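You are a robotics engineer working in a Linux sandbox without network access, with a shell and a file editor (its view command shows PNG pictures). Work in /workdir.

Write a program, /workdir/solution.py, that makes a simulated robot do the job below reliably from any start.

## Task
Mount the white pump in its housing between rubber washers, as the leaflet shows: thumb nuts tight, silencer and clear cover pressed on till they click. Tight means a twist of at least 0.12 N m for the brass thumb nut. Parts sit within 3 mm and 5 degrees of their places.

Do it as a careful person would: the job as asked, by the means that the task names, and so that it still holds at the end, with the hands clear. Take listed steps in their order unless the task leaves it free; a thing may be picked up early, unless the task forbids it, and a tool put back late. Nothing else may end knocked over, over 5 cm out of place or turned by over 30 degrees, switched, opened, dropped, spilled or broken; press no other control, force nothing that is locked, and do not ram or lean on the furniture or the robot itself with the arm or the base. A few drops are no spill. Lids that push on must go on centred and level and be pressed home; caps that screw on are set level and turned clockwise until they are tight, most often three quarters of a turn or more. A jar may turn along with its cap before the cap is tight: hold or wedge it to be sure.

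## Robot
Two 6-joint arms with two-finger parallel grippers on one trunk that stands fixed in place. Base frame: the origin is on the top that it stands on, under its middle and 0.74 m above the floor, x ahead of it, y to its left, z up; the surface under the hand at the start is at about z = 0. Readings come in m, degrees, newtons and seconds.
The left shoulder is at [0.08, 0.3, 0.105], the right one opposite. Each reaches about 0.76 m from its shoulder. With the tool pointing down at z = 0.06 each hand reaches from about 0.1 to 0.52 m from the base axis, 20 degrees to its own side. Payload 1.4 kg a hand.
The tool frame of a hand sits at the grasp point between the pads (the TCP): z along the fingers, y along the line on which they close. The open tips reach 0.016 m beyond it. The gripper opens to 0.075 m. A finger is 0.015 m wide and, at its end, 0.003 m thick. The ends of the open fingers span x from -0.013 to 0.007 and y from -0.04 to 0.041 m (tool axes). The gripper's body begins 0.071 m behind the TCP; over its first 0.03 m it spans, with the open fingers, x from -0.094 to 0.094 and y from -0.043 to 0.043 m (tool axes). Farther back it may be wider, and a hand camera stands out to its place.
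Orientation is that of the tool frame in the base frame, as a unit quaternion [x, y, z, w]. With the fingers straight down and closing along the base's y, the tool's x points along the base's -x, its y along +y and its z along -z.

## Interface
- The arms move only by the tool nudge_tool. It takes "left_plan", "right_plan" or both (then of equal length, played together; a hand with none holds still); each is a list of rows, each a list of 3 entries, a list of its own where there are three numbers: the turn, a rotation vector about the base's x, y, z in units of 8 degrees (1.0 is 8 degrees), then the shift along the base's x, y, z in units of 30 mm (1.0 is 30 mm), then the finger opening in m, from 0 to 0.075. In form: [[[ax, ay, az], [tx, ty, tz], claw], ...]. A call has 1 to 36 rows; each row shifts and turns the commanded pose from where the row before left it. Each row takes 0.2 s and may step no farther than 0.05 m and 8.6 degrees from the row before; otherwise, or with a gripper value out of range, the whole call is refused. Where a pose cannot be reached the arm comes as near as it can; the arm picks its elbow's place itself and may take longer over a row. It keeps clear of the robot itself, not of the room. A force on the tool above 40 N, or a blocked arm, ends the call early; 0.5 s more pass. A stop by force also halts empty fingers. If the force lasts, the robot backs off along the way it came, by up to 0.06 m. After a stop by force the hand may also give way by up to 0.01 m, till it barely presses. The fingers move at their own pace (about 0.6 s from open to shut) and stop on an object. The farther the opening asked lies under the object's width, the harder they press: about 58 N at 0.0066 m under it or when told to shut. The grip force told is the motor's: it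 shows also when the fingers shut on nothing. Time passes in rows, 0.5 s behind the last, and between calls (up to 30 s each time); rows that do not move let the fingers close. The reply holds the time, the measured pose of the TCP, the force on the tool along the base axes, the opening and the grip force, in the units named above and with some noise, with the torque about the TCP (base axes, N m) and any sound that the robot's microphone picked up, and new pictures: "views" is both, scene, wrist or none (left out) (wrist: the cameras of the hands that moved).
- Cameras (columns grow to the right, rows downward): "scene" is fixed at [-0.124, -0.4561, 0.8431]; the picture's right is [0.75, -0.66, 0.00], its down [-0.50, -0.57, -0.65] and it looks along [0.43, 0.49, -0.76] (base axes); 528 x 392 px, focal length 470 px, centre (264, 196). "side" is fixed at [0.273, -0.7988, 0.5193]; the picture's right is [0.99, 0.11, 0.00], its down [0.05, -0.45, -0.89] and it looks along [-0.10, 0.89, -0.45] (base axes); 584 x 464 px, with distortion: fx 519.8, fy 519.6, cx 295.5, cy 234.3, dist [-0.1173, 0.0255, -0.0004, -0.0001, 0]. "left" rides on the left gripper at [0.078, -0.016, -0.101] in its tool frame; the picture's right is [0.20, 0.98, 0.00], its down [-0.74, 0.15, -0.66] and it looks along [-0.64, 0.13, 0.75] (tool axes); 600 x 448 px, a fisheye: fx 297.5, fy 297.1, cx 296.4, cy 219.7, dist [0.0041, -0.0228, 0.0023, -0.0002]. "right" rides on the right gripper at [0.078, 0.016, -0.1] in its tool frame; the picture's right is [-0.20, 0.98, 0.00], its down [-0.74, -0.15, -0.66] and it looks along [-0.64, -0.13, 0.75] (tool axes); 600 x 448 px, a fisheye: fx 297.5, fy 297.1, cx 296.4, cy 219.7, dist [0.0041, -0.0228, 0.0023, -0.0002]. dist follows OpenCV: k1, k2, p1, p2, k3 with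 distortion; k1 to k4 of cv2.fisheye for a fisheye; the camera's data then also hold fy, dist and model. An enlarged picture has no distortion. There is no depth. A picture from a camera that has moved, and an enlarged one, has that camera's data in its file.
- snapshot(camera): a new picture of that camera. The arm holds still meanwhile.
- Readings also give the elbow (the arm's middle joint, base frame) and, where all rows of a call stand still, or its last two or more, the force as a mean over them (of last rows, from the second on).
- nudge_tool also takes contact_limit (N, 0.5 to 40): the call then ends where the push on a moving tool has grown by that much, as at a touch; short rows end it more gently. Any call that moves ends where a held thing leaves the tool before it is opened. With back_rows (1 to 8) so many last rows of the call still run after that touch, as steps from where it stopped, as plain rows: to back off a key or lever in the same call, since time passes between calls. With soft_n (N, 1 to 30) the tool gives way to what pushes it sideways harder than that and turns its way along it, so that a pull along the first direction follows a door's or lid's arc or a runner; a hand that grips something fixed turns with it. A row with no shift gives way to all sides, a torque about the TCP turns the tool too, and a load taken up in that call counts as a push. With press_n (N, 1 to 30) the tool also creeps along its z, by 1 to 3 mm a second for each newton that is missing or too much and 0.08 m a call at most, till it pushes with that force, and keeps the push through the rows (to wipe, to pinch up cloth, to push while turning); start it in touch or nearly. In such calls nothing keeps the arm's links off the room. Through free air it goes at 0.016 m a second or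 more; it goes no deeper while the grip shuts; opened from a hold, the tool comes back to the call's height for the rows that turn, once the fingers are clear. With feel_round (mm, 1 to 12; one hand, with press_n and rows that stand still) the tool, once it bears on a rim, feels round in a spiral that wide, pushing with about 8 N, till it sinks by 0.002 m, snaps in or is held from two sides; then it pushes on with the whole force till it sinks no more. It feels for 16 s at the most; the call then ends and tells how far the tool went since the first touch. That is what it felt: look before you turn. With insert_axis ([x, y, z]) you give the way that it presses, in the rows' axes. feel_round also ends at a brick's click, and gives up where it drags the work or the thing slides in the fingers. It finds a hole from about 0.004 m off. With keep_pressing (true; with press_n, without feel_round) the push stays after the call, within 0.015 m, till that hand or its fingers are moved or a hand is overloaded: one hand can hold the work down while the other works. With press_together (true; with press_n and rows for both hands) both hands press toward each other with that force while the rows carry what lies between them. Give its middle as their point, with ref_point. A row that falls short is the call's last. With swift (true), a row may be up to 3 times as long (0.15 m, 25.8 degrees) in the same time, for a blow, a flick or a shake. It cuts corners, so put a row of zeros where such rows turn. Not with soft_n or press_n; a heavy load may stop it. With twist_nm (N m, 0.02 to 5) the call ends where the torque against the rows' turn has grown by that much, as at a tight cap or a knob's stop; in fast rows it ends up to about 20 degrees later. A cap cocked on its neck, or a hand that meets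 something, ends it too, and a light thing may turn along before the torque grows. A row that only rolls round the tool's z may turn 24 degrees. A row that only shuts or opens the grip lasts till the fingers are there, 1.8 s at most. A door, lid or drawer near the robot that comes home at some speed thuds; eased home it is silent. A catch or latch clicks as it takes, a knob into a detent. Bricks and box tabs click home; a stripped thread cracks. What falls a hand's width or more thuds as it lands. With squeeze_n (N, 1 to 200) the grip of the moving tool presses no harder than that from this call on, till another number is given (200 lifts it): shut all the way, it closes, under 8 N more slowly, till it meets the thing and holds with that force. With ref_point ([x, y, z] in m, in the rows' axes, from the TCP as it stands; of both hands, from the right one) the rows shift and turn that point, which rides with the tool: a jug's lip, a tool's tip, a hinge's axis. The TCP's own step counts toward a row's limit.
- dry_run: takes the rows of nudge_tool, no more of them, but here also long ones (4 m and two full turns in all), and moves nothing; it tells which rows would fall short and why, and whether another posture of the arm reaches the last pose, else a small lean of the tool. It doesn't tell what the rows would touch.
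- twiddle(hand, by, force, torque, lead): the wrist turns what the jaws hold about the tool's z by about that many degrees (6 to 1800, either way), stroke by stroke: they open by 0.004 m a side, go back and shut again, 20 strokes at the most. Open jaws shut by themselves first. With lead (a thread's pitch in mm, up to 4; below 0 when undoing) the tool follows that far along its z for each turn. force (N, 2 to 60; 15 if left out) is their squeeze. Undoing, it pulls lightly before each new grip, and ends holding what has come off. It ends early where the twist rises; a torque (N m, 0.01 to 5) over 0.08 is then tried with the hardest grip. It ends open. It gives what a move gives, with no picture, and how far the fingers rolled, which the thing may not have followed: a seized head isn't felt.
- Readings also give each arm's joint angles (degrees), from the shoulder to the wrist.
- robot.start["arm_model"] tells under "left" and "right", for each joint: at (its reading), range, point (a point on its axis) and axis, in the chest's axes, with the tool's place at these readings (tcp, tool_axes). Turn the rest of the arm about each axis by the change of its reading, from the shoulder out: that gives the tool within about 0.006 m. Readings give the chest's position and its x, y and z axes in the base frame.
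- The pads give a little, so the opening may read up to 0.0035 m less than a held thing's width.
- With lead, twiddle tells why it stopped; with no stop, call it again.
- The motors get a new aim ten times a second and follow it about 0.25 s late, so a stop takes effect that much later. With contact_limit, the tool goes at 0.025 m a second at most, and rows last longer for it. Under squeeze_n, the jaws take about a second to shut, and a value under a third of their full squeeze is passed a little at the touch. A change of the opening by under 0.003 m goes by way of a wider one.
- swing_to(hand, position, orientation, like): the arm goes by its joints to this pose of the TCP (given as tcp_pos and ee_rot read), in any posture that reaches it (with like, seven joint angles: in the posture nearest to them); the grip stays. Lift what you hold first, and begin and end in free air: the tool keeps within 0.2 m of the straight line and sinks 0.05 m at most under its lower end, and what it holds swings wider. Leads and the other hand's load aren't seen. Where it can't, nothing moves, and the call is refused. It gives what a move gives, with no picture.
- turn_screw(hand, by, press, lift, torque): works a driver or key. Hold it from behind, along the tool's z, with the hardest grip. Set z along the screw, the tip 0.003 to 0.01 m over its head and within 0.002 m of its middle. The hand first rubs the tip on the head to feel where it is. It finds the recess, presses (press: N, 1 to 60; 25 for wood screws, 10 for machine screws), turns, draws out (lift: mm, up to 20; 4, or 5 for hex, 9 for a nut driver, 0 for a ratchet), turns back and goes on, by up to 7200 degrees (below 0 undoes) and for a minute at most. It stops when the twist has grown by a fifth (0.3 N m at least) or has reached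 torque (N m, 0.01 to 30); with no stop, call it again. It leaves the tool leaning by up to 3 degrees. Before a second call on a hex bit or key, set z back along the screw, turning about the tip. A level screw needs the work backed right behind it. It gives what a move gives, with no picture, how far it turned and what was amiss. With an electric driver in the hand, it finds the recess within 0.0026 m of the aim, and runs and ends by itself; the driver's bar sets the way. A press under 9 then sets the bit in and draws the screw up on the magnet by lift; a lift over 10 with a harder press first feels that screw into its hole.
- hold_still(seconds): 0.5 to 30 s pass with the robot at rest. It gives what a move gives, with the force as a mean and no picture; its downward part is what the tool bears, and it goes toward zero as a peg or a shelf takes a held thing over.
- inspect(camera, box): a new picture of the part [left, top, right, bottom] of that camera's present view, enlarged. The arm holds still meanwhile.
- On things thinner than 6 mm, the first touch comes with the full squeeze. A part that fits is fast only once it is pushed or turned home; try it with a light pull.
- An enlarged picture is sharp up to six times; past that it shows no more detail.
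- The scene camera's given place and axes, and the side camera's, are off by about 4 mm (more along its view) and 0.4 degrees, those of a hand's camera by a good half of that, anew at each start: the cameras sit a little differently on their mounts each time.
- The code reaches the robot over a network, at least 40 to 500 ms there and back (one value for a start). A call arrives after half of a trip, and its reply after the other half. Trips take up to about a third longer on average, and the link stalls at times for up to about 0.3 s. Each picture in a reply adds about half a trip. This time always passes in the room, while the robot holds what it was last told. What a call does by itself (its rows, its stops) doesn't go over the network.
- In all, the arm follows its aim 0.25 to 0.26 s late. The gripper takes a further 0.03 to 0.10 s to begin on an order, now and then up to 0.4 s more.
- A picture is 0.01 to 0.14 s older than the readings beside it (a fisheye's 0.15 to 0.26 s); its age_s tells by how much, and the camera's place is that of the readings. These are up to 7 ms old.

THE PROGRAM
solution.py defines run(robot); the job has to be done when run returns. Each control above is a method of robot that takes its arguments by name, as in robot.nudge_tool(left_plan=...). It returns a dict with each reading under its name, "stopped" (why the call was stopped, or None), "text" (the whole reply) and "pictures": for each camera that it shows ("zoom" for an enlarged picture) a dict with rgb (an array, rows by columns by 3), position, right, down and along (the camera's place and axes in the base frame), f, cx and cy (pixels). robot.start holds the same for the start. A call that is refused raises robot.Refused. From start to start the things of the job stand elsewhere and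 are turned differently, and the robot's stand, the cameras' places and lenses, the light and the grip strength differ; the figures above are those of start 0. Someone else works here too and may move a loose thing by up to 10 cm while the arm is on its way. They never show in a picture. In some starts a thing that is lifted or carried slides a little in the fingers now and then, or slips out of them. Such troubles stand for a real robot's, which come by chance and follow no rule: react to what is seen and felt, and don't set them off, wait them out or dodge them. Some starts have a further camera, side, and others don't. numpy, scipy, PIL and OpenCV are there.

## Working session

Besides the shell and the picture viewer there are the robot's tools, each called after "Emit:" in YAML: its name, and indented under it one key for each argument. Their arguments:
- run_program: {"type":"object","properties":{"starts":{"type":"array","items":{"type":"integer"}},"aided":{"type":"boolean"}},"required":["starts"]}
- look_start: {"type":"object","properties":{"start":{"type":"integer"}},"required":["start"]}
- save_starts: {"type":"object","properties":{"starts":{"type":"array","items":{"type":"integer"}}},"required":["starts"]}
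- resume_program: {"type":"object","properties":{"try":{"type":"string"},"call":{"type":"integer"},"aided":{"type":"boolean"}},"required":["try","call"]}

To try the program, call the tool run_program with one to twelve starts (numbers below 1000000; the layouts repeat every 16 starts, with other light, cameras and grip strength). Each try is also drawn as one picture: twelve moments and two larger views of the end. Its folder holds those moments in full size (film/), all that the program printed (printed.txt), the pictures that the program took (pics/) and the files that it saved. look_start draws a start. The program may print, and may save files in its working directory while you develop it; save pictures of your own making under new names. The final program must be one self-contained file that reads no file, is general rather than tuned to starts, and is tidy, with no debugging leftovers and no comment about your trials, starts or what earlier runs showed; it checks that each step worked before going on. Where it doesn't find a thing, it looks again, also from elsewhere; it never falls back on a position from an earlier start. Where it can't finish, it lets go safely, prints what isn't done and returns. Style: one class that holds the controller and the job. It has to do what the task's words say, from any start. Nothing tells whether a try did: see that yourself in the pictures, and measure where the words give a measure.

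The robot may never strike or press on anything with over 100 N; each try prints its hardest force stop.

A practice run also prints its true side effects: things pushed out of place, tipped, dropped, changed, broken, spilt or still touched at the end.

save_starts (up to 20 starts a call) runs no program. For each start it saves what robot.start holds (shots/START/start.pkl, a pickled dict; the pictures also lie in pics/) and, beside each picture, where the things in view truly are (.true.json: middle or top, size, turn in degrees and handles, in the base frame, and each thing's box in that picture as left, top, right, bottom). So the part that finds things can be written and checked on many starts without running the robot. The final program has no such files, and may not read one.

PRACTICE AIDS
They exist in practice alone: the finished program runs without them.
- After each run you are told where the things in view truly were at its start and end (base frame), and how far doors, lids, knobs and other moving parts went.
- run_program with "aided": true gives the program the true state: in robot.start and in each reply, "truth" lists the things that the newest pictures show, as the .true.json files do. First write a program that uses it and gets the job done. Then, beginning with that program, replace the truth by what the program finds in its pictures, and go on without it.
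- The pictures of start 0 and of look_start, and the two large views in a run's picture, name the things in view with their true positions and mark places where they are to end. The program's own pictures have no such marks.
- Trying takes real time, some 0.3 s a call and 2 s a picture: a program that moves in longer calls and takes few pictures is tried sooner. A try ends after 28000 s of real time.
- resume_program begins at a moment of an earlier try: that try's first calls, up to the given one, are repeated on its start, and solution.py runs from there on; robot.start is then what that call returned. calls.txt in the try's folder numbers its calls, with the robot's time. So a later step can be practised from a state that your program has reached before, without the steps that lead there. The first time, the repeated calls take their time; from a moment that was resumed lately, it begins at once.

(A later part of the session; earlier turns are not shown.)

```bash
cd /workdir && cat src/e_arm.py src/f_see.py
```

```text
# ---------------------------------------------------------------- the robot
OUT_OF_REACH = "out of reach"
TRAVEL_HEIGHT = 0.135
GEAR_PLAY = 0.12 * DEG
JOINT_MARGINS = np.radians([[2, 2, 42, 1.2, 5, 2], [2, 2, 2, 1.2, 5, 2]])
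STROKE, NUT_SQUEEZE, NUT_TWIST = 115 * DEG, 45, 0.17
PINCH = MM * np.array([0.0, 0.0, 11.6])
TILTS = (0, 2, 4, 7, 10, 14, 18, 24, 30, -8, -16, -24, -32)
POLE = [(0, 0, 0.055, 0, 0.06), (0, 0, 0.025, 0, 1)]
FIXTURES = POLE + [(0.06, y, 0.04, 0, 0.17) for y in (-0.3, 0.3)]

# What the filter learns of an arm: per joint an offset, a sag, a gain and a gear play; then an offset of the tool,
# and a last small error that holds only near the posture in which it was seen.
ARM_ERRORS = np.r_[np.radians([2, 2, 2, 2, 2, 2]), np.radians([0, 3, 3, 3, 1, 0]), np.full(6, 0.006),
                   np.radians([0.08, 0.02, 0.02, 0.04, 0.04, 0.04]), np.full(3, 0.8 * MM), np.full(3, 0.3 * DEG),
                   np.full(3, 1.0 * MM), np.full(3, 0.35 * DEG)]
USUAL_ERRORS = np.r_[np.zeros(6), np.radians([0, 2, 1, 0, 0, 0]), np.zeros(6), GEAR_PLAY, np.zeros(17)]


class Setback(Exception):
    """A step went wrong and may be begun again."""


class Unfinished(Exception):
    """The job cannot be carried on."""


class PumpJob:
    """The controller of both arms and the steps of the job."""

    def __init__(self, robot):
        self.robot = robot
        self.errors = np.r_[np.zeros(3), USUAL_ERRORS, USUAL_ERRORS]
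        self.doubt = np.diag(np.r_[0.03, 0.03, 0.1, ARM_ERRORS, ARM_ERRORS] ** 2)
        self.arms = [self.make_arm(robot.start, hand, i) for i, hand in enumerate(("right", "left"))]
        self.loose, self.mounted, self.vacated = [], [], []
        self.missed, self.brought, self.clicked = None, None, False
        self.note(robot.start)

    # ------------------------------------------------------------ readings and the arms' true poses
    @staticmethod
    def told_pose(reply, hand):
        return frame(reply[hand + "_tcp_pos"], Rotation.from_quat(reply[hand + "_ee_rot"]).as_matrix())

    def make_arm(self, start, hand, index):
        model, lens = start["arm_model"][hand], start["pictures"][hand]
        chest = frame(start["chest position"], np.transpose(start["chest axes"]))
        used = norm(model["axis"], axis=1) > 0.5
        axes = np.array(model["axis"])[used] @ chest[:3, :3].T
        rest = np.radians(model["at"])[used]
        mount = inv(self.told_pose(start, hand)) @ camera_pose(lens)
        return SimpleNamespace(
            hand=hand, side=2 * index - 1, used=used, rest=rest, limits=np.radians(model["range"])[used].T,
            axes=axes / norm(axes, axis=1, keepdims=True), points=carry(chest, model["point"])[used],
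            rest_pose=chest @ frame(model["tcp"], Rotation.from_matrix(np.transpose(model["tool_axes"])).as_matrix()),
            states=3 + len(ARM_ERRORS) * index + np.arange(len(ARM_ERRORS)), joints=rest, seen_at=rest,
            slack=np.zeros(6), strain=STILL, lens=lens, told_mount=mount, mount=mount, opening=0.075, held=None,
            parked=False, able=True)

    def note(self, reply):
        """Takes in the readings of a reply."""
        for arm in self.arms:
            arm.width = reply[arm.hand + "_grip_width"]
            joints = np.radians(reply[arm.hand + "_joint angles"])[arm.used]
            self.note_pose(arm, self.told_pose(reply, arm.hand), joints)
        self.clicked |= any(sound in str(reply.get("heard")) for sound in ("snap", "click"))
        return reply

    @staticmethod
    def note_pose(arm, told, joints):
        for _ in range(2):
            pose, jacobian = forward(arm, joints)
            joints = joints + np.linalg.lstsq(jacobian, step_between(pose, told), rcond=1e-3)[0]
        arm.slack, arm.joints = np.clip(arm.slack + (joints - arm.joints) / GEAR_PLAY, -1, 1), joints

    @staticmethod
    def joint_errors(arm, joints, jacobian):
        """The matrix that takes an arm's first 24 error states to the errors of its joints."""
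        return np.hstack([np.diag(cause) for cause in (np.ones(6), -jacobian[2], joints - arm.rest, -arm.slack)])

    @staticmethod
    def nearness(arm, joints):
        return np.exp(-(norm((joints - arm.seen_at) * [1, 1, 1, 1, 1, 0.5]) / 0.6) ** 2)

    def true_pose(self, arm, joints):
        errors = self.errors[arm.states]
        jacobian = forward(arm, joints)[1]
        pose = forward(arm, joints + self.joint_errors(arm, joints, jacobian) @ errors[:24])[0]
        return nudged(pose @ nudged(np.eye(4), errors[24:30]), errors[30:] * self.nearness(arm, joints)), jacobian

    def pose(self, arm):
        return self.true_pose(arm, arm.joints)[0]

    def housing(self):
        return upright([*self.errors[:2], 0], self.errors[2])

    def solve(self, arm, goal, joints=None):
        """Joints that bring the tool to the goal, and what is left over; at a joint's limit the tool leans."""
        if joints is None:
            joints = arm.rest.copy()
            joints[0] += arm.axes[0, 2] * bearing(goal[:3, 3] - arm.points[0])
        low, high = arm.limits + JOINT_MARGINS * [[1], [-1]]
        weights = np.array([1, 1, 1, 0.03, 0.03, 0.03])
        for _ in range(25):
            pose, jacobian = self.true_pose(arm, joints)
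            miss = step_between(pose, goal)
            free = np.ones(6)
            for _ in range(2):
                slopes = weights[:, None] * jacobian * free
                change = np.linalg.solve(slopes.T @ slopes + 1e-6 * np.eye(6), slopes.T @ (weights * miss))
                free = free * ~((joints <= low) & (change < 0) | (joints >= high) & (change > 0))
            joints = np.clip(joints + change / max(1, 2 * abs(change).max()), low, high)
            if abs(change).max() < 1e-4:
                break
        return joints, miss

    def reaches(self, arm, goal):
        miss = self.solve(arm, goal)[1]
        return norm(miss[:3]) < 0.5 * MM and norm(miss[3:]) < 0.2 * DEG

    # ------------------------------------------------------------ moving
    @staticmethod
    def plan(arm, steps, openings=None):
        return {arm.hand + "_plan": [[list(step[3:] / (8 * DEG)), list(step[:3] / 0.03), float(opening)]
                                     for step, opening in zip(steps, openings or [arm.opening] * len(steps))]}

    def play(self, arm, steps, openings=None, **options):
        """Plays steps of the command and makes sure that a held part is still there; tells why they were cut short."""
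        arm.parked = False
        reply = self.note(self.robot.nudge_tool(**self.plan(arm, steps, openings), **options))
        for number in set(re.findall(r"joint ([1-6]) at its end", reply["text"])):
            arm.limits[:, int(number) - 1] += 2 * DEG * np.array([1, -1])
        if reply["stopped"] and arm.held:
            self.note(self.robot.hold_still(seconds=1))
        if arm.held and not self.holds(arm, arm.held.kind):
            kind, arm.held, self.missed = arm.held.kind, None, self.pose(arm)[:3, 3]
            raise Setback(f"the {kind} slipped out of the fingers")
        return reply["stopped"] or OUT_OF_REACH * (OUT_OF_REACH in reply["text"])

    @staticmethod
    def holds(arm, kind):
        return -4.5 * MM < arm.width - PARTS[kind].width < 1.5 * MM

    def steps_along(self, arm, path, pace, turn_pace=8 * DEG):
        """Steps of the command that lead the joints along a path, ahead by what the gears' play will take."""
        poses, slack = [forward(arm, arm.joints)[0]], arm.slack
        gears = self.errors[arm.states[18:24]].clip(0, 0.3 * DEG)
        for before, joints in zip([arm.joints] + path, path):
            slack = np.clip(slack + 2 * (joints - before) / GEAR_PLAY, -1, 1)
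            poses.append(forward(arm, joints + gears * (slack - arm.slack))[0])
        steps = []
        for step in map(step_between, poses, poses[1:]):
            count = int(np.ceil(max(norm(step[:3]) / pace, norm(step[3:]) / turn_pace, 1e-6)))
            steps += [step / count] * count
        return steps

    def drive(self, arm, path, pace=0.03):
        """Leads the joints along a path; tells whether all of it was within reach."""
        steps = self.steps_along(arm, path, pace) + [STILL]
        for first in range(0, len(steps), 36):
            stopped = self.play(arm, steps[first:first + 36])
            if stopped == OUT_OF_REACH:
                return False
            if stopped:
                raise Setback(stopped)
        return True

    def straight(self, arm, joints, goal):
        """The path of joints that takes the tool straight to a true pose."""
        start, path = self.true_pose(arm, joints)[0], []
        step = step_between(start, goal)
        count = int(np.ceil(max(norm(step[:3]) / 0.025, norm(step[3:]) / (7 * DEG), 1e-6)))
        for share in np.arange(1, count + 1) / count:
            joints = self.solve(arm, nudged(start, share * step), joints)[0]
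            path.append(joints)
        return path

    def line(self, arm, goal, pace):
        return self.drive(arm, self.straight(arm, arm.joints, goal), pace)

    def lift(self, arm, height):
        goal = raised(self.pose(arm), height)
        return any(self.line(arm, goal, 0.01) for _ in range(3))

    def settle(self, arm, goal, within=MM):
        """Moves to a pose in free air and corrects, ever more gently, until the readings agree with it."""
        for gain in (1, 0.7, 0.6):
            self.line(arm, nudged(self.pose(arm), gain * step_between(self.pose(arm), goal)), 0.015)
            miss = step_between(self.pose(arm), goal)
            if norm(miss[:3] * [1, 1, 0.45]) < within and norm(miss[3:]) < 1.2 * DEG:
                break

    def route(self, arm, goal):
        """The path up to a safe height, across by the joints, and straight down to the goal."""
        height = TRAVEL_HEIGHT + (PARTS[arm.held.kind].tips if arm.held else 0)
        path, start = [arm.joints], self.pose(arm)
        if start[2, 3] < height - 0.01:
            path += self.straight(arm, arm.joints, at_height(start, height))
            path.append(path[-1])
        end = self.solve(arm, raised(goal, max(0, height - goal[2, 3])))[0]
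        count = int(np.ceil(max(abs(end - path[-1]) / np.radians([4, 4, 4, 6, 6, 7])) + 1e-6))
        for joints in np.linspace(path[-1], end, count + 1)[1:]:
            pose = self.true_pose(arm, joints)[0]
            path.append(self.solve(arm, raised(pose, max(0, height - pose[2, 3])), joints)[0])
        if goal[2, 3] < height:
            path += [path[-1]] + self.straight(arm, path[-1], goal)
        return path[1:]

    def meets_robot(self, arm, goal):
        """Asks whether the arm would meet the robot itself on its way to a pose."""
        path = self.route(arm, goal)
        poses = [forward(arm, joints)[0] for joints in [arm.joints] + path[::-1][::1 + len(path) // 12][::-1]]
        steps = list(map(step_between, poses, poses[1:]))
        return "would meet" in self.robot.dry_run(**self.plan(arm, steps))["text"]

    def go(self, arm, goal):
        """Follows the route to a pose, planning it anew where the arm falls short."""
        for _ in range(4):
            path = self.route(arm, goal)
            if self.drive(arm, path) or abs(arm.joints - path[-1]).max() < 3 * DEG:
                return
        raise Setback(f"the {arm.hand} arm is blocked")

    def park(self, arm):
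        yaw = 30 * DEG * arm.side
        place = arm.points[0] * [1, 1, 0] + 0.25 * heading(yaw) + 0.17 * UP
        self.go(arm, frame(place, tool_axes(yaw, 10 * DEG)))
        arm.parked = True

    def travel(self, arm, goal):
        """Goes to a pose once the other arm is out of the way."""
        for other in self.arms:
            if other is not arm and not other.parked:
                self.park(other)
        self.go(arm, goal)

    def visit(self, arm, pose):
        """Takes a hand's camera to a pose that it can do without; tells whether it has got there."""
        try:
            if pose is not None:
                self.travel(arm, pose)
            return pose is not None
        except Setback as setback:
            print(f"a view is left out: {setback}")
            return False

    def set_opening(self, arm, opening, rows=3, **options):
        arm.opening = opening
        self.play(arm, [STILL] * rows, **options)

    # ------------------------------------------------------------ seeing
    def camera(self, arm):
        return self.pose(arm) @ arm.mount

    def zoom(self, arm, point, radius):
        """An enlarged picture, by the hand's camera, of a ball about a point."""
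        centre = carry(inv(self.camera(arm)), point)
        flat = centre[:2] / max(centre[2], 0.03)
        half = radius / max(centre[2], 0.03) * np.sqrt(1 + flat @ flat)
        corners = pixels(arm.lens, np.array([[*(flat + half * np.array([u, v])), 1] for u in (-1, 1) for v in (-1, 1)]))
        size = np.array(arm.lens["rgb"].shape[1::-1])
        low = np.clip([corners[:2, 0].max(), corners[::2, 1].max()], 0, size - 60)
        high = np.clip([corners[2:, 0].min(), corners[1::2, 1].min()], low + 60, size)
        picture = self.robot.inspect(camera=arm.hand, box=[int(edge) for edge in (*low, *high)])["pictures"]["zoom"]
        self.note_pose(arm, camera_pose(picture) @ inv(arm.told_mount), arm.joints)
        return picture

    @staticmethod
    def in_the_way(arm, with_load=True):
        """What hides the scene from the hand's camera, as convex pieces in the camera's frame."""
        hulls = gripper_hulls(arm.width)
        if arm.held and with_load:
            hulls += hulls_of(arm.held.kind, arm.held.pose)[arm.held.kind == "cover":]
        return [carry(inv(arm.mount), hull) for hull in hulls]

    def snapshot(self, arm):
        return self.robot.snapshot(camera=arm.hand)["pictures"][arm.hand]

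    def calibrate_camera(self, arm):
        """Finds how the camera sits on the hand from its pictures of the open fingers."""
        outline, tool = partial(finger_outline, opening=arm.width), inv(arm.told_mount)
        shifts = shift_grid(9 * MM, 0.5 * MM)
        shift = shifts[scan_outline(edge_view(arm.lens, blur=2), outline, tool, shifts).argmax()]
        step = np.r_[tool[:3, :3].T @ shift, 0, 0, 0]
        for picture in (arm.lens, self.zoom(arm, self.pose(arm)[:3, 3], 0.062)):
            fit = fit_outline(edge_view(picture), outline, lambda step: tool @ nudged(np.eye(4), step),
                              spread(3 * MM, 0.3 * DEG), step, (4, 3, 2, 2, 1.5, 1, 1))
            step = fit.step
        if fit.score < 0.5:
            self.park(arm)
            arm.lens = self.snapshot(arm)
            raise Setback("the fingers are not recognised")
        arm.mount = inv(tool @ nudged(np.eye(4), step))

    def housing_slopes(self, arm):
        """Lets the filter's local error fade with the way gone, and tells how its states move the tool against
        the housing."""
        local, keep = arm.states[30:], self.nearness(arm, arm.joints)
        self.errors[local] *= keep
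        self.doubt[local] *= keep
        self.doubt[:, local] *= keep
        self.doubt[local, local] += (1.1 - keep ** 2) * ARM_ERRORS[30:] ** 2
        arm.seen_at = arm.joints
        pose, jacobian = self.true_pose(arm, arm.joints)
        slopes = np.zeros((6, len(self.errors)))
        slopes[:, arm.states] = np.hstack([jacobian @ self.joint_errors(arm, arm.joints, jacobian),
                                           np.kron(np.eye(2), pose[:3, :3]), np.eye(6)])
        slopes[:2, :2] = -np.eye(2)
        slopes[:, 2] = -np.r_[np.cross(UP, pose[:3, 3] - self.housing()[:3, 3]), UP]
        return slopes

    def fit_housing(self, arm, picture):
        """Corrects the filter by a picture of the housing; tells whether the housing was recognised."""
        outline = partial(housing_outline, bulk=[piece for thing in self.mounted for piece in bulk_of(thing)])
        view, slopes = edge_view(picture, self.in_the_way(arm)), self.housing_slopes(arm)
        pose, housing, prior = self.pose(arm), self.housing(), slopes @ self.doubt @ slopes.T

        def pose_of(step):
            return inv(nudged(pose, step) @ arm.mount) @ housing

        fit = fit_outline(view, outline, pose_of, 4 * prior, widths=(6, 4, 3, 2, 1.5, 1, 1))
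        if fit.score < 0.45 or np.trace(prior[:3, :3]) > (8 * MM) ** 2:
            blurred, shifts = edge_view(picture, self.in_the_way(arm), 3), shift_grid(0.045, 1.5 * MM)
            scores = scan_outline(blurred, outline, pose_of(np.zeros(6)), shifts @ (pose @ arm.mount)[:3, :3])
            fits = [fit_outline(view, outline, pose_of, 4 * prior + spread(3 * MM, DEG), np.r_[-shift, 0, 0, 0],
                                FROM_AFAR) for shift in shifts[peaks(shifts, scores, 5, 6 * MM)]]
            fit = max(fits + [fit], key=lambda fit: fit.score)
        if fit.score < 0.4:
            return False
        gain = self.doubt @ slopes.T @ inv(prior)
        self.errors += gain @ fit.step
        self.doubt -= gain @ (prior - inv(inv(prior) + fit.information)) @ gain.T
        self.errors[arm.states[30:]] += step_between(
            self.pose(arm), self.housing() @ inv(housing) @ nudged(pose, fit.step))
        return True

    def fit_part(self, arm, picture, kind, pose, prior, search=0.0):
        """Fits a part near a pose in the world, after a search so far around it. Returns its pose and its score,
        which is zero where the colour is not the part's."""
        shape, camera, blockers, starts = PARTS[kind], self.camera(arm), self.in_the_way(arm, with_load=False), [pose]
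        if search:
            yaws = np.radians(np.arange(0, 120, 3)) if kind == "pump" and search > 6 * MM else [0]
            starts = search_outline(edge_view(picture, blockers, 2.5), shape.outline, camera, pose, search, yaws)
        pose, score = best_fit(edge_view(picture, blockers), shape.outline, camera, starts, prior, FROM_AFAR[3:])
        top = 0.35 * shape.width * heading(np.arange(0, 6.2, 0.2)) + shape.height * UP
        red, _, blue = log_colour(picture, carry(inv(camera) @ pose, top))
        return pose, score * (shape.tint[0] < red - blue < shape.tint[1])

    def look_at_housing(self, arm):
        """Corrects the filter by a new picture of the housing, and returns the picture."""
        picture = self.zoom(arm, 0.7 * carry(self.housing(), 0.05 * UP) + 0.3 * self.pose(arm)[:3, 3], 0.085)
        if not self.fit_housing(arm, picture):
            raise Setback("the housing is not recognised")
        return picture

    def viewpoint(self, arm, point, yaw, distance):
        """The least tilted pose within reach from which the hand's camera has a point in its free field."""
        sight = arm.mount[:3, 3] + distance * np.array([-np.sin(20 * DEG), 0, np.cos(20 * DEG)])
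        for tilt in np.radians(np.arange(0, 56, 8)):
            axes = tool_axes(yaw, tilt)
            pose = frame(point - axes @ sight, axes)
            pose[2, 3] = max(pose[2, 3], TRAVEL_HEIGHT + 0.01)
            if self.reaches(arm, pose):
                return pose
        return None

    def calibrate_arm(self, arm):
        """Looks at the housing from several sides; an arm that cannot make it out is not used."""
        seen = 0
        for swing, distance in ((0, 0.26), (45, 0.22), (-45, 0.22), (0, 0.34)):
            middle = self.housing()[:3, 3] + 0.04 * UP
            if self.visit(arm, self.viewpoint(arm, middle, bearing(middle - arm.points[0]) + swing * DEG, distance)):
                seen += self.fit_housing(arm, self.zoom(arm, middle, 0.11 if seen else 0.14))
        arm.able = seen >= 2
```

```bash
cd /workdir && cat src/g_find.py src/h_pick.py
```

```text
    # ------------------------------------------------------------ searching
    def lookouts(self, arm):
        """Poses from which the hand's camera looks down on the table, each with the patches that it shows."""
        free = free_field(arm.lens, self.in_the_way(arm), 30)
        for reach, way, swing in product((0.17, 0.24, 0.31, 0.37), range(-80, 81, 20), range(-90, 91, 45)):
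            place = arm.points[0] * [1, 1, 0] + reach * heading(way * DEG) + 0.16 * UP
            if place[0] < 0.41 and norm(place[:2]) > 0.17:
                pose = self.true_pose(arm, self.solve(arm, frame(place, tool_axes((way + swing) * DEG, 0)))[0])[0]
                yield arm, pose, in_sight(arm.lens, free, pose @ arm.mount, PATCHES, FIXTURES, 48 * DEG)[0]

    def search(self, near, look, most=24):
        """Takes the hands' cameras over the table, from a point outward, until look(arm) says that it is enough."""
        worth = (0.12 + norm(PATCHES - near * [1, 1, 0], axis=1)) ** -3
        views = [view for arm in self.arms if arm.able for view in self.lookouts(arm)]
        for _ in range(min(most, len(views))):
            arm, pose, seen = views.pop(np.argmax([worth @ seen / (1 + arm.parked) for arm, _, seen in views]))
            worth[seen] *= 0.15
            arm.opening = 0.075
            if self.visit(arm, pose) and look(arm):
                return True
        return False

    def look_for_housing(self, arm):
        picture, camera, blockers = self.snapshot(arm), self.camera(arm), self.in_the_way(arm)
        for place in likely_places(picture, free_field(picture, blockers, 6), camera, FIXTURES, "housing"):
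            close = self.zoom(arm, place + 0.03 * UP, 0.15)
            starts = search_outline(edge_view(close, blockers, 3), housing_outline, camera, upright(place), 0.06,
                                    np.radians(np.arange(0, 90, 5)))
            starts = [start @ upright(0, quarter * np.pi / 2) for start in starts for quarter in range(4)]
            pose, score = best_fit(edge_view(close, blockers), housing_outline, camera, starts,
                                   spread(0.02, 5 * DEG), FROM_AFAR)
            if score > 0.55:
                self.errors[:3] = *pose[:2, 3], bearing(pose[:3, 0])
                return True
        return False

    def known(self, kind):
        return [thing for thing in self.loose if thing.kind == kind]

    def lacking(self, kind):
        """How many parts of a kind are neither mounted nor found."""
        return sum(seat.kind == kind for seat in SEATS[len(self.mounted):]) - len(self.known(kind))

    def look_for_parts(self, arm):
        """Adds the parts that the hand's camera shows to the loose ones; tells whether all are found now."""
        picture = self.snapshot(arm)
        free, middle = free_field(picture, self.in_the_way(arm), 6), self.housing()[:2, 3]
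        for kind in filter(self.lacking, PARTS):
            taken = self.obstacles() + FIXTURES + [(*middle, 0.07, 0, 0.06)]
            taken = [(x, y, radius + 3 * MM, bottom, top) for x, y, radius, bottom, top in taken]
            for place in likely_places(picture, free, self.camera(arm), taken, kind):
                thing = SimpleNamespace(kind=kind, pose=upright(place + (kind == "washer") * 4 * MM * UP), failed=[])
                if self.lacking(kind) and self.is_new(thing) and self.measure(arm, thing, 0.012) and self.is_new(thing):
                    self.loose.append(thing)
        return not any(map(self.lacking, PARTS))

    def is_new(self, thing):
        return all(gap(thing.pose, other.pose) > 0.015 for other in self.loose)

    def measure(self, arm, thing, search):
        """Measures a loose part's place anew; tells whether it is there."""
        shape = PARTS[thing.kind]
        picture = self.zoom(arm, thing.pose[:3, 3] + UP * shape.height / 2, 1.2 * shape.radius + search + 4 * MM)
        prior = spread([2 * MM, 2 * MM, 3 * MM if search > 5 * MM else MM], [DEG, DEG, 3 * DEG])
        pose, score = self.fit_part(arm, picture, thing.kind, thing.pose, prior, search)
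        if score > 0.4:
            thing.pose = pose
        return score > 0.4

    # ------------------------------------------------------------ picking up
    def obstacles(self, besides=None):
        """Cylinders about the housing and all known parts but one."""
        fixed = [(0, 0, 65 * MM, 0, BOSS_TOP)] + STUD_BULK + [piece for seat in self.mounted for piece in bulk_of(seat)]
        fixed += [(x * MM, y * MM, 26 * MM, 0, 6 * MM) for x, y in product((-60, -20, 20, 60), repeat=2)]
        return ([(*carry(self.housing(), [x, y, 0])[:2], *rest) for x, y, *rest in fixed] + POLE
                + [piece for thing in self.loose if thing is not besides for piece in bulk_of(thing)])

    @staticmethod
    def grip_pose(thing, yaw, tilt):
        axes = tool_axes(yaw, tilt)
        height = PARTS[thing.kind].tips + FINGER_TIP - PINCH[2] + 5 * MM * abs(np.sin(tilt))
        return frame(thing.pose[:3, 3] + height * UP - axes @ PINCH, axes)

    def clear_height(self):
        """The height that a part's foot must keep over the housing."""
        return max([STUD_TOP] + [seat.pose[2, 3] + PARTS[seat.kind].height for seat in self.mounted])

    def seat_turn(self, arm, hold, seat):
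        """How a part, held so, is best turned about its seat's axis to be mounted: a cost, and the angle."""
        entry = self.housing() @ at_height(seat.pose, self.clear_height() + 4 * MM)
        straight = bearing(entry[:3, 3] - arm.points[0]) - bearing(-(entry @ inv(hold))[:3, 0])
        turns = np.radians([0, 120, 240]) if seat.kind == "pump" else straight + np.radians(np.arange(-105, 106, 15))
        for angle in sorted(turns, key=lambda angle: abs(wrapped(angle - straight))):
            if self.reaches(arm, entry @ upright(0, angle) @ inv(hold)):
                return abs(wrapped(angle - straight)) / DEG / 15, angle
        return np.inf, min(turns, key=lambda angle: abs(wrapped(angle - straight)))

    def grip_choices(self, thing):
        """Hands, yaws and tilts, each with a cost that grows with the stretch and near grips that have failed."""
        choices = []
        for arm, swing in product(self.arms, range(-105, 106, 15)):
            offset = (thing.pose[:3, 3] - arm.points[0])[:2]
            yaw = bearing(offset) + swing * DEG
            cost = 10 * norm(offset) + abs(swing) / 15 + sum(15 * np.cos(yaw - other) ** 2 for other in thing.failed)
            choices += [(cost + abs(tilt), arm, yaw, tilt * DEG) for tilt in TILTS if arm.able and norm(offset) < 0.65]
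        return sorted(choices, key=lambda choice: choice[0])

    def plan_grip(self, thing, seat):
        """The hand, yaw and tilt that best suit both the pick and the mounting."""
        obstacles, points = self.obstacles(thing), gripper_points(PARTS[thing.kind].opening)
        rim = edge_rows(thing.pose[:3, 3] + PARTS[thing.kind].width / 2 * heading(np.arange(6.0)), UP, UP)
        least, best, at_seat = np.inf, None, {}
        for cost, arm, yaw, tilt in self.grip_choices(thing):
            if cost >= least:
                break
            grip = self.grip_pose(thing, yaw, tilt)
            room = min(clearance(carry(raised(grip, lift), points), obstacles) for lift in (0, 0.02, 0.04))
            shown = unhidden(carry(raised(grip, 0.04), arm.mount[:3, 3]), rim.copy(), obstacles)[:, 10].mean()
            cost += 2 * max(0, 8 - room / MM) + 30 * (room < 2 * MM) + 20 * (1 - shown)
            key = (arm.hand, tilt, yaw if thing.kind == "pump" else 0)
            if cost + at_seat.get(key, 0) < least and self.reaches(arm, raised(grip, 5 * MM)):
                if key not in at_seat:
                    at_seat[key] = self.seat_turn(arm, inv(grip) @ thing.pose, seat)[0]
                if cost + at_seat[key] < least and not self.too_close(arm, grip):
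                    least, best = cost + at_seat[key], (arm, yaw, tilt)
        if best is None:
            raise Unfinished(f"no hand can take the {thing.kind} to its place")
        return best

    def too_close(self, arm, grip):
        """Whether a grip near the arm's own foot, or one a little nearer still, would meet the robot."""
        inward = (arm.points[0] - grip[:3, 3]) * [1, 1, 0]
        return norm(inward) < 0.23 and self.meets_robot(arm, frame(6 * MM * inward / norm(inward)) @ grip)

    def fetch(self, seat):
        """Picks up a part for a seat; returns the arm that holds it."""
        if self.missed is not None:
            self.search(self.missed, self.look_for_parts, most=4)
            self.missed = None
        if not (self.known(seat.kind) or self.search(
                self.housing()[:3, 3], lambda arm: self.look_for_parts(arm) or self.known(seat.kind))):
            raise Unfinished(f"no {seat.kind} is found")
        thing = min(self.known(seat.kind), key=lambda thing: gap(thing.pose, self.housing()) + len(thing.failed))
        arm, yaw, tilt = self.plan_grip(thing, seat)
        thing.failed.append(yaw)
        self.pick(arm, thing, partial(self.grip_pose, thing, yaw, tilt))
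        return arm

    def pick(self, arm, thing, grip):
        """Steers the fingers about a part, lifts it and measures how it sits in the hand."""
        shape = PARTS[thing.kind]
        arm.opening = shape.opening
        for move, height, search in ((self.travel, 0.025, 0.02), (partial(self.settle, within=2 * MM), 0.004, 0.003)):
            move(arm, raised(grip(), shape.height - shape.tips + height))
            if not self.measure(arm, thing, search):
                self.loose, self.missed = [other for other in self.loose if other is not thing], thing.pose[:3, 3]
                raise Setback(f"the {thing.kind} is not where it was")
        self.settle(arm, grip())
        if norm(step_between(self.pose(arm), grip())[:3] * [1, 1, 0.8]) > 3 * MM:
            raise Setback(f"the fingers do not get about the {thing.kind}")
        self.set_opening(arm, 0.0, 5, squeeze_n=shape.squeeze)
        if not self.holds(arm, thing.kind):
            self.set_opening(arm, shape.opening)
            raise Setback(f"the fingers missed the {thing.kind}")
        arm.held = SimpleNamespace(kind=thing.kind, pose=inv(self.pose(arm)) @ thing.pose)
        arm.held.pose[1, 3] -= carry(arm.held.pose, UP * shape.tips)[1]
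        self.loose = [other for other in self.loose if gap(other.pose, thing.pose) > 0.012]
        self.vacated.append(thing.pose[:3, 3])
        self.lift(arm, 0.03)
        middle = carry(self.pose(arm) @ arm.held.pose, UP * shape.height / 2)
        picture = self.zoom(arm, middle, 1.2 * shape.radius + 7 * MM)
        if not self.fit_held(arm, picture, spread([0.8 * MM, 0.5 * MM, 0.6 * MM], [0.7 * DEG, 1.5 * DEG, 2 * DEG])):
            self.put_down(arm)
            raise Setback(f"the {thing.kind} is not recognised in the hand")

    def fit_held(self, arm, picture, prior):
        """Measures how the part sits in the hand, given the prior in the tool's frame; tells whether it is seen."""
        tool = self.pose(arm)
        axes = np.kron(np.eye(2), tool[:3, :3])
        (pose, score), (slid, slid_score) = (
            self.fit_part(arm, picture, arm.held.kind, tool @ arm.held.pose, axes @ doubt @ axes.T, search)
            for doubt, search in ((prior, 0), (spread([3 * MM, 0.5 * MM, 3 * MM], [DEG, 8 * DEG, 3 * DEG]), 5 * MM)))
        if slid_score > score + 0.1:
            pose, score = slid, slid_score
        if score > 0.3:
            arm.held.pose = inv(tool) @ pose
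        return score > 0.3
```

```bash
cd /workdir && cat src/i_job.py; cat build.py devjob.py ed.py lg.sh
```

```text
    # ------------------------------------------------------------ mounting
    def tool_for(self, arm, place, height):
        """The tool's pose that puts the held part over a place (housing frame), leaning it only if need be."""
        target = self.housing() @ at_height(place, height)
        lean = self.solve(arm, target @ inv(arm.held.pose))[1][3:]
        return nudged(target, np.r_[0, 0, 0, -lean]) @ inv(arm.held.pose)

    def held_pose(self, arm):
        return inv(self.housing()) @ self.pose(arm) @ arm.held.pose

    def line_up(self, arm, place, height):
        """Steers the held part, by sight, to a height over its place."""
        within = 1.5 * MM if arm.held.kind == "cover" else 0.7 * MM
        for attempt in range(7):
            picture = self.look_at_housing(arm)
            self.fit_held(arm, picture, spread([0.3 * MM, 0.3 * MM, 0.2 * MM], [0.2 * DEG, 0.3 * DEG, 0.5 * DEG]))
            if attempt and gap(self.held_pose(arm), place) < within * (1 + 0.15 * attempt):
                return
            self.settle(arm, self.tool_for(arm, place, height), within)
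        if gap(self.held_pose(arm), place) > 3 * within:
            raise Setback(f"the {arm.held.kind} does not get over its place")

    def sink(self, arm, place, height):
        """Lowers the held part; what it falls short by stays in the soft arm as a push. Returns its height."""
        goal = self.tool_for(arm, place, height)
        if not self.line(arm, goal, 3 * MM):
            raise Setback(f"the {arm.held.kind} cannot be lowered")
        arm.strain = arm.strain + step_between(self.pose(arm), goal)
        return self.held_pose(arm)[2, 3]

    def ease(self, arm):
        """Takes back the push that sinking has left in the arm."""
        count = 3 + int(norm(arm.strain[:3]) / 0.02 + norm(arm.strain[3:]) / (6 * DEG))
        steps, arm.strain = [-arm.strain / count] * count, STILL
        self.play(arm, steps)

    def let_go(self, arm):
        self.ease(arm)
        opening, arm.held = PARTS[arm.held.kind].opening, None
        self.set_opening(arm, opening)
        self.lift(arm, 0.035)

    def put_down(self, arm):
        """Sets the held part on a free spot of the table."""
        taken = self.obstacles() + [(x, y, 0.04, 0, 1) for x, y, _ in self.vacated]
        near = [spot for spot in PATCHES if 0.2 < norm((spot - arm.points[0])[:2]) < 0.33 and 0.15 < spot[0] < 0.41]
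        spot = max(near, key=lambda spot: min(0.09, clearance(spot[None], taken)) - 0.05 * abs(spot[1]))
        yaw = bearing(spot - arm.points[0]) - bearing(-inv(arm.held.pose)[:3, 0])
        place = inv(self.housing()) @ upright(spot, yaw)
        self.travel(arm, self.tool_for(arm, place, 0.015))
        self.sink(arm, place, -6 * MM)
        self.loose.append(SimpleNamespace(kind=arm.held.kind, pose=upright(spot, yaw), failed=[]))
        self.let_go(arm)

    def thread_on(self, arm, seat, place):
        """Lowers the held part until its guide has it; where it catches, it is lifted and lined up again."""
        for _ in range(5):
            self.line_up(arm, place, seat.entry + 3.5 * MM)
            if any(self.sink(arm, place, seat.entry - depth) < seat.entry - 4 * MM for depth in (0.01, 0.007)):
                return
            self.ease(arm)
            self.lift(arm, 8 * MM)
        self.brought = None
        self.put_down(arm)
        raise Setback(f"the {seat.kind} does not go on")

    def press_home(self, arm, seat, place):
        """Pushes ever harder until the part has clicked in or, if it is one that does not click, lies on its seat."""
        snaps, floor = seat.kind in SNAPPING, seat.pose[2, 3]
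        while arm.strain[2] > -0.05 and not (self.clicked if snaps else self.held_pose(arm)[2, 3] < floor + 1.5 * MM):
            self.sink(arm, place, min(floor, self.held_pose(arm)[2, 3]) - (4 if snaps else 2) * MM)

    def height_seen(self, arm, seat, place):
        """How high over its seat a new picture shows a part; infinite where it shows none."""
        picture, pose = self.look_at_housing(arm), self.housing() @ place
        if seat.kind == "washer":
            camera = self.camera(arm)
            stud = pose[:3, 3] + 2.5 * MM * heading(bearing(camera[:3, 3] - pose[:3, 3]))
            covered, bare = (log_colour(picture, carry(inv(camera), stud + np.outer(heights, UP) * MM)).mean()
                             for heights in (np.linspace(2, 6, 9), np.linspace(12, 16, 9)))
            return 0.0 if bare - covered > 0.3 else np.inf
        prior = spread([0.6 * MM, 0.6 * MM, 3 * MM], 2 * DEG)
        found, score = self.fit_part(arm, picture, seat.kind, raised(pose, 2 * MM), prior)
        fits = score > 0.4 and gap(found, pose) < 3 * MM and lean_of(found) < 4 * DEG
        return found[2, 3] - pose[2, 3] if fits else np.inf

    def check_seat(self, arm, seat, place):
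        """Makes sure that a part sits on its seat, looking from other sides too if need be. One that is seen
        there but is not home counts as loose again."""
        pose, lowest = self.housing() @ place, np.inf
        for swing in (None, 0, 45, -45):
            if swing is not None:
                yaw = bearing(pose[:3, 3] - arm.points[0]) + swing * DEG
                self.visit(arm, self.viewpoint(arm, pose[:3, 3], yaw, 0.18))
            lowest = min(lowest, self.height_seen(arm, seat, place), key=abs)
            if abs(lowest) < (7 if seat.kind == "nut" else 2.5) * MM and (self.clicked or seat.kind not in SNAPPING):
                return
        self.brought = None
        if np.isfinite(lowest):
            self.loose.append(SimpleNamespace(kind=seat.kind, pose=raised(pose, lowest), failed=[]))
        raise Setback(f"the {seat.kind} is not home")

    def put_on(self, seat):
        arm = next((arm for arm in self.arms if arm.held), None) or self.fetch(seat)
        place = seat.pose @ upright(0, self.seat_turn(arm, arm.held.pose, seat)[1])
        arm.strain, self.clicked = STILL, False
        self.travel(arm, self.tool_for(arm, place, self.clear_height() + 0.014))
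        self.brought = arm, place
        self.thread_on(arm, seat, place)
        if seat.kind != "nut":
            self.press_home(arm, seat, place)
        self.let_go(arm)

    def mount(self, seat):
        """Puts a part on its seat and checks it. One that has left the hand over the seat is first looked for there."""
        if not self.brought or self.brought[0].held:
            self.put_on(seat)
        arm, place = self.brought
        self.check_seat(arm, seat, place)
        self.mounted.append(SimpleNamespace(kind=seat.kind, pose=place))
        self.brought = None

    # ------------------------------------------------------------ tightening
    def swing_path(self, arm, seat, swings):
        """Joints that swing the hand about a nut's axis, leaning it only where they must."""
        pinch = carry(self.housing(), seat.pose[:3, 3]) + UP * (5 * MM + FINGER_TIP - PINCH[2])
        path, joints = [], None
        for swing in swings:
            axes = tool_axes(bearing(pinch - arm.points[0]) + swing, 0)
            for _ in range(2):
                joints, miss = self.solve(arm, frame(pinch - axes @ PINCH, axes), joints)
                axes = turn(-miss[3:]) @ axes
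            path.append(joints)
        return path

    def stroke(self, arm, seat):
        """Swings the open hand back, grips the nut and turns it clockwise; tells why that was stopped."""
        ahead = bearing(carry(self.housing(), seat.pose[:3, 3]) - arm.points[0])
        swing = wrapped(bearing(-self.pose(arm)[:3, 0]) - ahead)
        back = self.swing_path(arm, seat, np.linspace(swing, STROKE, 2 + int(abs(STROKE - swing) / 0.42))[1:])
        self.play(arm, self.steps_along(arm, back, 0.03, 25 * DEG) + [STILL], swift=True)
        start = self.true_pose(arm, back[-1])[0]
        if norm(step_between(self.pose(arm), start)[:3]) > 2 * MM:
            self.settle(arm, start, 1.5 * MM)
        forth = self.swing_path(arm, seat, np.linspace(STROKE, -STROKE, 11)[1:])
        steps = [STILL] + self.steps_along(arm, forth, 0.03, 25 * DEG)
        stopped = self.play(arm, steps + [STILL], [0] * len(steps) + [arm.opening], swift=True, twist_nm=NUT_TWIST,
                            squeeze_n=NUT_SQUEEZE)
        if stopped:
            self.set_opening(arm, arm.opening, 2)
        return stopped

    def tighten(self, seat):
        """Turns a nut until it is seen down on its washer and has stood fast in two strokes running: its twist
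        has ended one, and has ended the other too or has made the fingers slide off."""
        point = carry(self.housing(), seat.pose[:3, 3])
        arm = min((arm for arm in self.arms if arm.able), key=lambda arm: norm(point - arm.points[0]))
        arm.opening, last = PARTS["nut"].opening, ""
        for move, height in ((self.travel, 0.025), (self.settle, 0.013), (self.settle, 0)):
            move(arm, raised(self.true_pose(arm, self.swing_path(arm, seat, [STROKE])[0])[0], height))
            self.look_at_housing(arm)
        for count in range(20):
            before, last = last, self.stroke(arm, seat)
            fast = "torque" in before + last and all(re.search("torque|left the tool", why) for why in (before, last))
            if (fast or count % 4 == 0) and abs(self.height_seen(arm, seat, seat.pose)) < 2 * MM and fast:
                self.lift(arm, 0.03)
                return
        raise Setback("the nut does not get tight")

    # ------------------------------------------------------------ the job
    def find_housing(self):
        if not self.search(np.array([0.3, 0, 0]), self.look_for_housing):
            raise Unfinished("the housing is not found")
        for arm in sorted(self.arms, key=lambda arm: arm.parked):
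            self.calibrate_arm(arm)
        if not any(arm.able for arm in self.arms):
            raise Unfinished("the housing is not recognised from close by")

    def steps(self):
        """The steps of the job in the leaflet's order, each with its name."""
        steps = [(f"calibrate the {arm.hand} camera", partial(self.calibrate_camera, arm)) for arm in self.arms]
        steps += [("find the housing", self.find_housing),
                  ("find the parts", lambda: self.search(self.housing()[:3, 3], self.look_for_parts))]
        for kind, group in groupby(SEATS, lambda seat: seat.kind):
            group = list(group)
            steps += [(f"mount a {kind}", partial(self.mount, seat)) for seat in group]
            steps += [("tighten a nut", partial(self.tighten, seat)) for seat in group if kind == "nut"]
        return steps

    @staticmethod
    def persevere(name, step):
        for _ in range(7):
            try:
                return step()
            except Setback as setback:
                print(f"{name}: {setback}")
        raise Unfinished(f"could not {name}")

    def withdraw(self):
        """Sets down what is still held and takes both hands clear."""
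        for arm in sorted(self.arms, key=lambda arm: arm.parked):
            if arm.held:
                self.put_down(arm)
            if not arm.parked:
                self.park(arm)

    def run(self):
        steps = self.steps()
        try:
            while steps:
                self.persevere(*steps[0])
                steps.pop(0)
            print("The pump is mounted.")
        except (Unfinished, self.robot.Refused) as trouble:
            print(f"Stopped: {trouble}. Not done: {', '.join(name for name, _ in steps)}.")
        try:
            self.persevere("take the hands clear", self.withdraw)
        except (Unfinished, self.robot.Refused) as trouble:
            print(f"Stopped: {trouble}.")


def run(robot):
    PumpJob(robot).run()
"""build.py [final | devfile]: concatenates src/ into solution.py"""
import sys,glob
ORDER=['head','a_geom','b_models','b_shapes','c_vision','d_find','e_arm','f_see','g_find','h_pick','i_job']
def source():
    return ''.join(open(f).read() for n in ORDER for f in glob.glob(f'/workdir/src/{n}.py'))
if __name__=='__main__':
    s=source()
    if sys.argv[1]!='final':
        s+='\n'+open('/workdir/devkit.py').read()+'\n'+''.join(open(f).read() for f in sys.argv[1:])
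    open('/workdir/solution.py','w').write(s)
_lc=log_colour; COL=[]
def log_colour(*a):
    r=_lc(*a); COL.append(r); return r
class Job(Dev):
    def t(self): return getattr(self,'now',0)
    def note(self,reply):
        self.now=reply.get('t',0); self.last={k:v for k,v in reply.items() if k!='pictures'}; return super().note(reply)
    def fit_part(self,arm,picture,kind,pose,prior,search=0.):
        r=PumpJob.fit_part(self,arm,picture,kind,pose,prior,search); c=COL[-1]; COL.clear()
        print(f'#{self.n()}   {kind}',self.shot(kind+('_s' if search else '')),f'warm {c[0]-c[2]:.2f} L{np.exp(c.mean()):.0f}','at',mm(r[0][:3,3]),'moved',st(step_between(pose,r[0])),'s' if search else ''); return r
    def look_for_housing(self,arm):
        r=super().look_for_housing(arm); print(f'#{self.n()} LOOKH',arm.hand,mm(self.pose(arm)[:3,3]),r,sorted([round(f[0],2) for f in FITS])[::-1][:6],self.shot('find'),mm(self.errors[:2]),self.errors[2]/DEG); return r
    def look_for_parts(self,arm):
        n=self.n(); r=super().look_for_parts(arm); print(f'#{self.n()} LOOK',arm.hand,mm(self.pose(arm)[:3,3]),round(bearing(-self.pose(arm)[:3,0])/DEG),'zooms',self.n()-n-1,'lacking',{k:self.lacking(k) for k in PARTS if self.lacking(k)})
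        if r: print('   FOUND',' '.join(f'{t.kind[:3]}{np.round(t.pose[:3,3]*1000).astype(int)}' for t in self.loose))
        return r
    def plan_grip(self,thing,seat):
        n=self.n(); r=super().plan_grip(thing,seat); print(f'#{self.n()} GRIP',thing.kind,mm(thing.pose[:3,3]),r[0].hand,'yaw',round(r[1]/DEG),'tilt',round(r[2]/DEG),'dry runs',self.n()-n); return r
    def pick(self,arm,*a):
        super().pick(arm,*a); print(f'#{self.n()} HELD w',arm.width,st(step_between(frame((0,0,0),np.diag([-1.,1,-1])),arm.held.pose)))
    def line_up(self,arm,place,height):
        n=self.n(); super().line_up(arm,place,height); print(f'#{self.n()} LINED x{self.n()-n}',st(step_between(at_height(place,height),self.held_pose(arm))))
    def sink(self,arm,place,height):
        r=super().sink(arm,place,height); print(f'#{self.n()} SINK to {height*1000:.1f}: z {r*1000:.1f}',st(step_between(place,self.held_pose(arm))),'strain',mm(arm.strain[:3]),'F',self.last[arm.hand+'_ft_force'],'w',arm.width,'CLICK'*self.clicked); return r
    def height_seen(self,arm,seat,place):
        COL.clear(); r=super().height_seen(arm,seat,place); print(f'#{self.n()} SEEN',seat.kind,round(r*1000,1),[round(float(np.exp(c.mean()))) for c in COL]); COL.clear(); return r
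    def stroke(self,arm,seat):
        r=super().stroke(arm,seat); p=inv(self.housing())@self.pose(arm)
        print(f'#{self.n()} stroke',r[11:17]+(' TORQUE' if 'torque' in r else ' LEFT' if 'left the' in r else r),'tip',mm(carry(p,[0,0,FINGER_TIP])-seat.pose[:3,3]),'lean',round(lean_of(p)/DEG,1),'yaw',round(bearing(-p[:3,0])/DEG)); return r
    def persevere(self,name,step):
        self.dump(f'== {self.index} {name} t={self.t():.0f} real={time.time()-T0:.0f}'); r=PumpJob.persevere(name,step); self.index+=1; return r
    index=0; missed=None
    def steps(self): return super().steps()[self.index:]
T0=time.time()
def main(robot):
    if os.path.exists('/workdir/resume.txt'):
        a,b=open('/workdir/resume.txt').read().split(); j=Job.load(robot,a,int(b))
    else: j=Job(robot)
    j.run()
def sub(path,old,new):
    path=path if '.' in path else __import__('glob').glob(f'/workdir/src/{path}*.py')[0]
    s=open(path).read(); assert s.count(old)==1,(path,s.count(old),old); open(path,'w').write(s.replace(old,new))
def between(path,a,b,new):
    path=path if '.' in path else __import__('glob').glob(f'/workdir/src/{path}*.py')[0]
    s=open(path).read(); i=s.index(a); j=s.index(b,i) if b else len(s); open(path,'w').write(s[:i]+new+s[j:])
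#!/bin/bash
# lg.sh RUN [pattern]: the main lines of a run's log
grep -E "${2:-STATE|GRIP|SINK|SEEN|LINED|stopped|TEXT|^[a-zA-Z]|FAILED}" /workdir/runs/$1*/log.txt | cut -c1-${W:-170}
```

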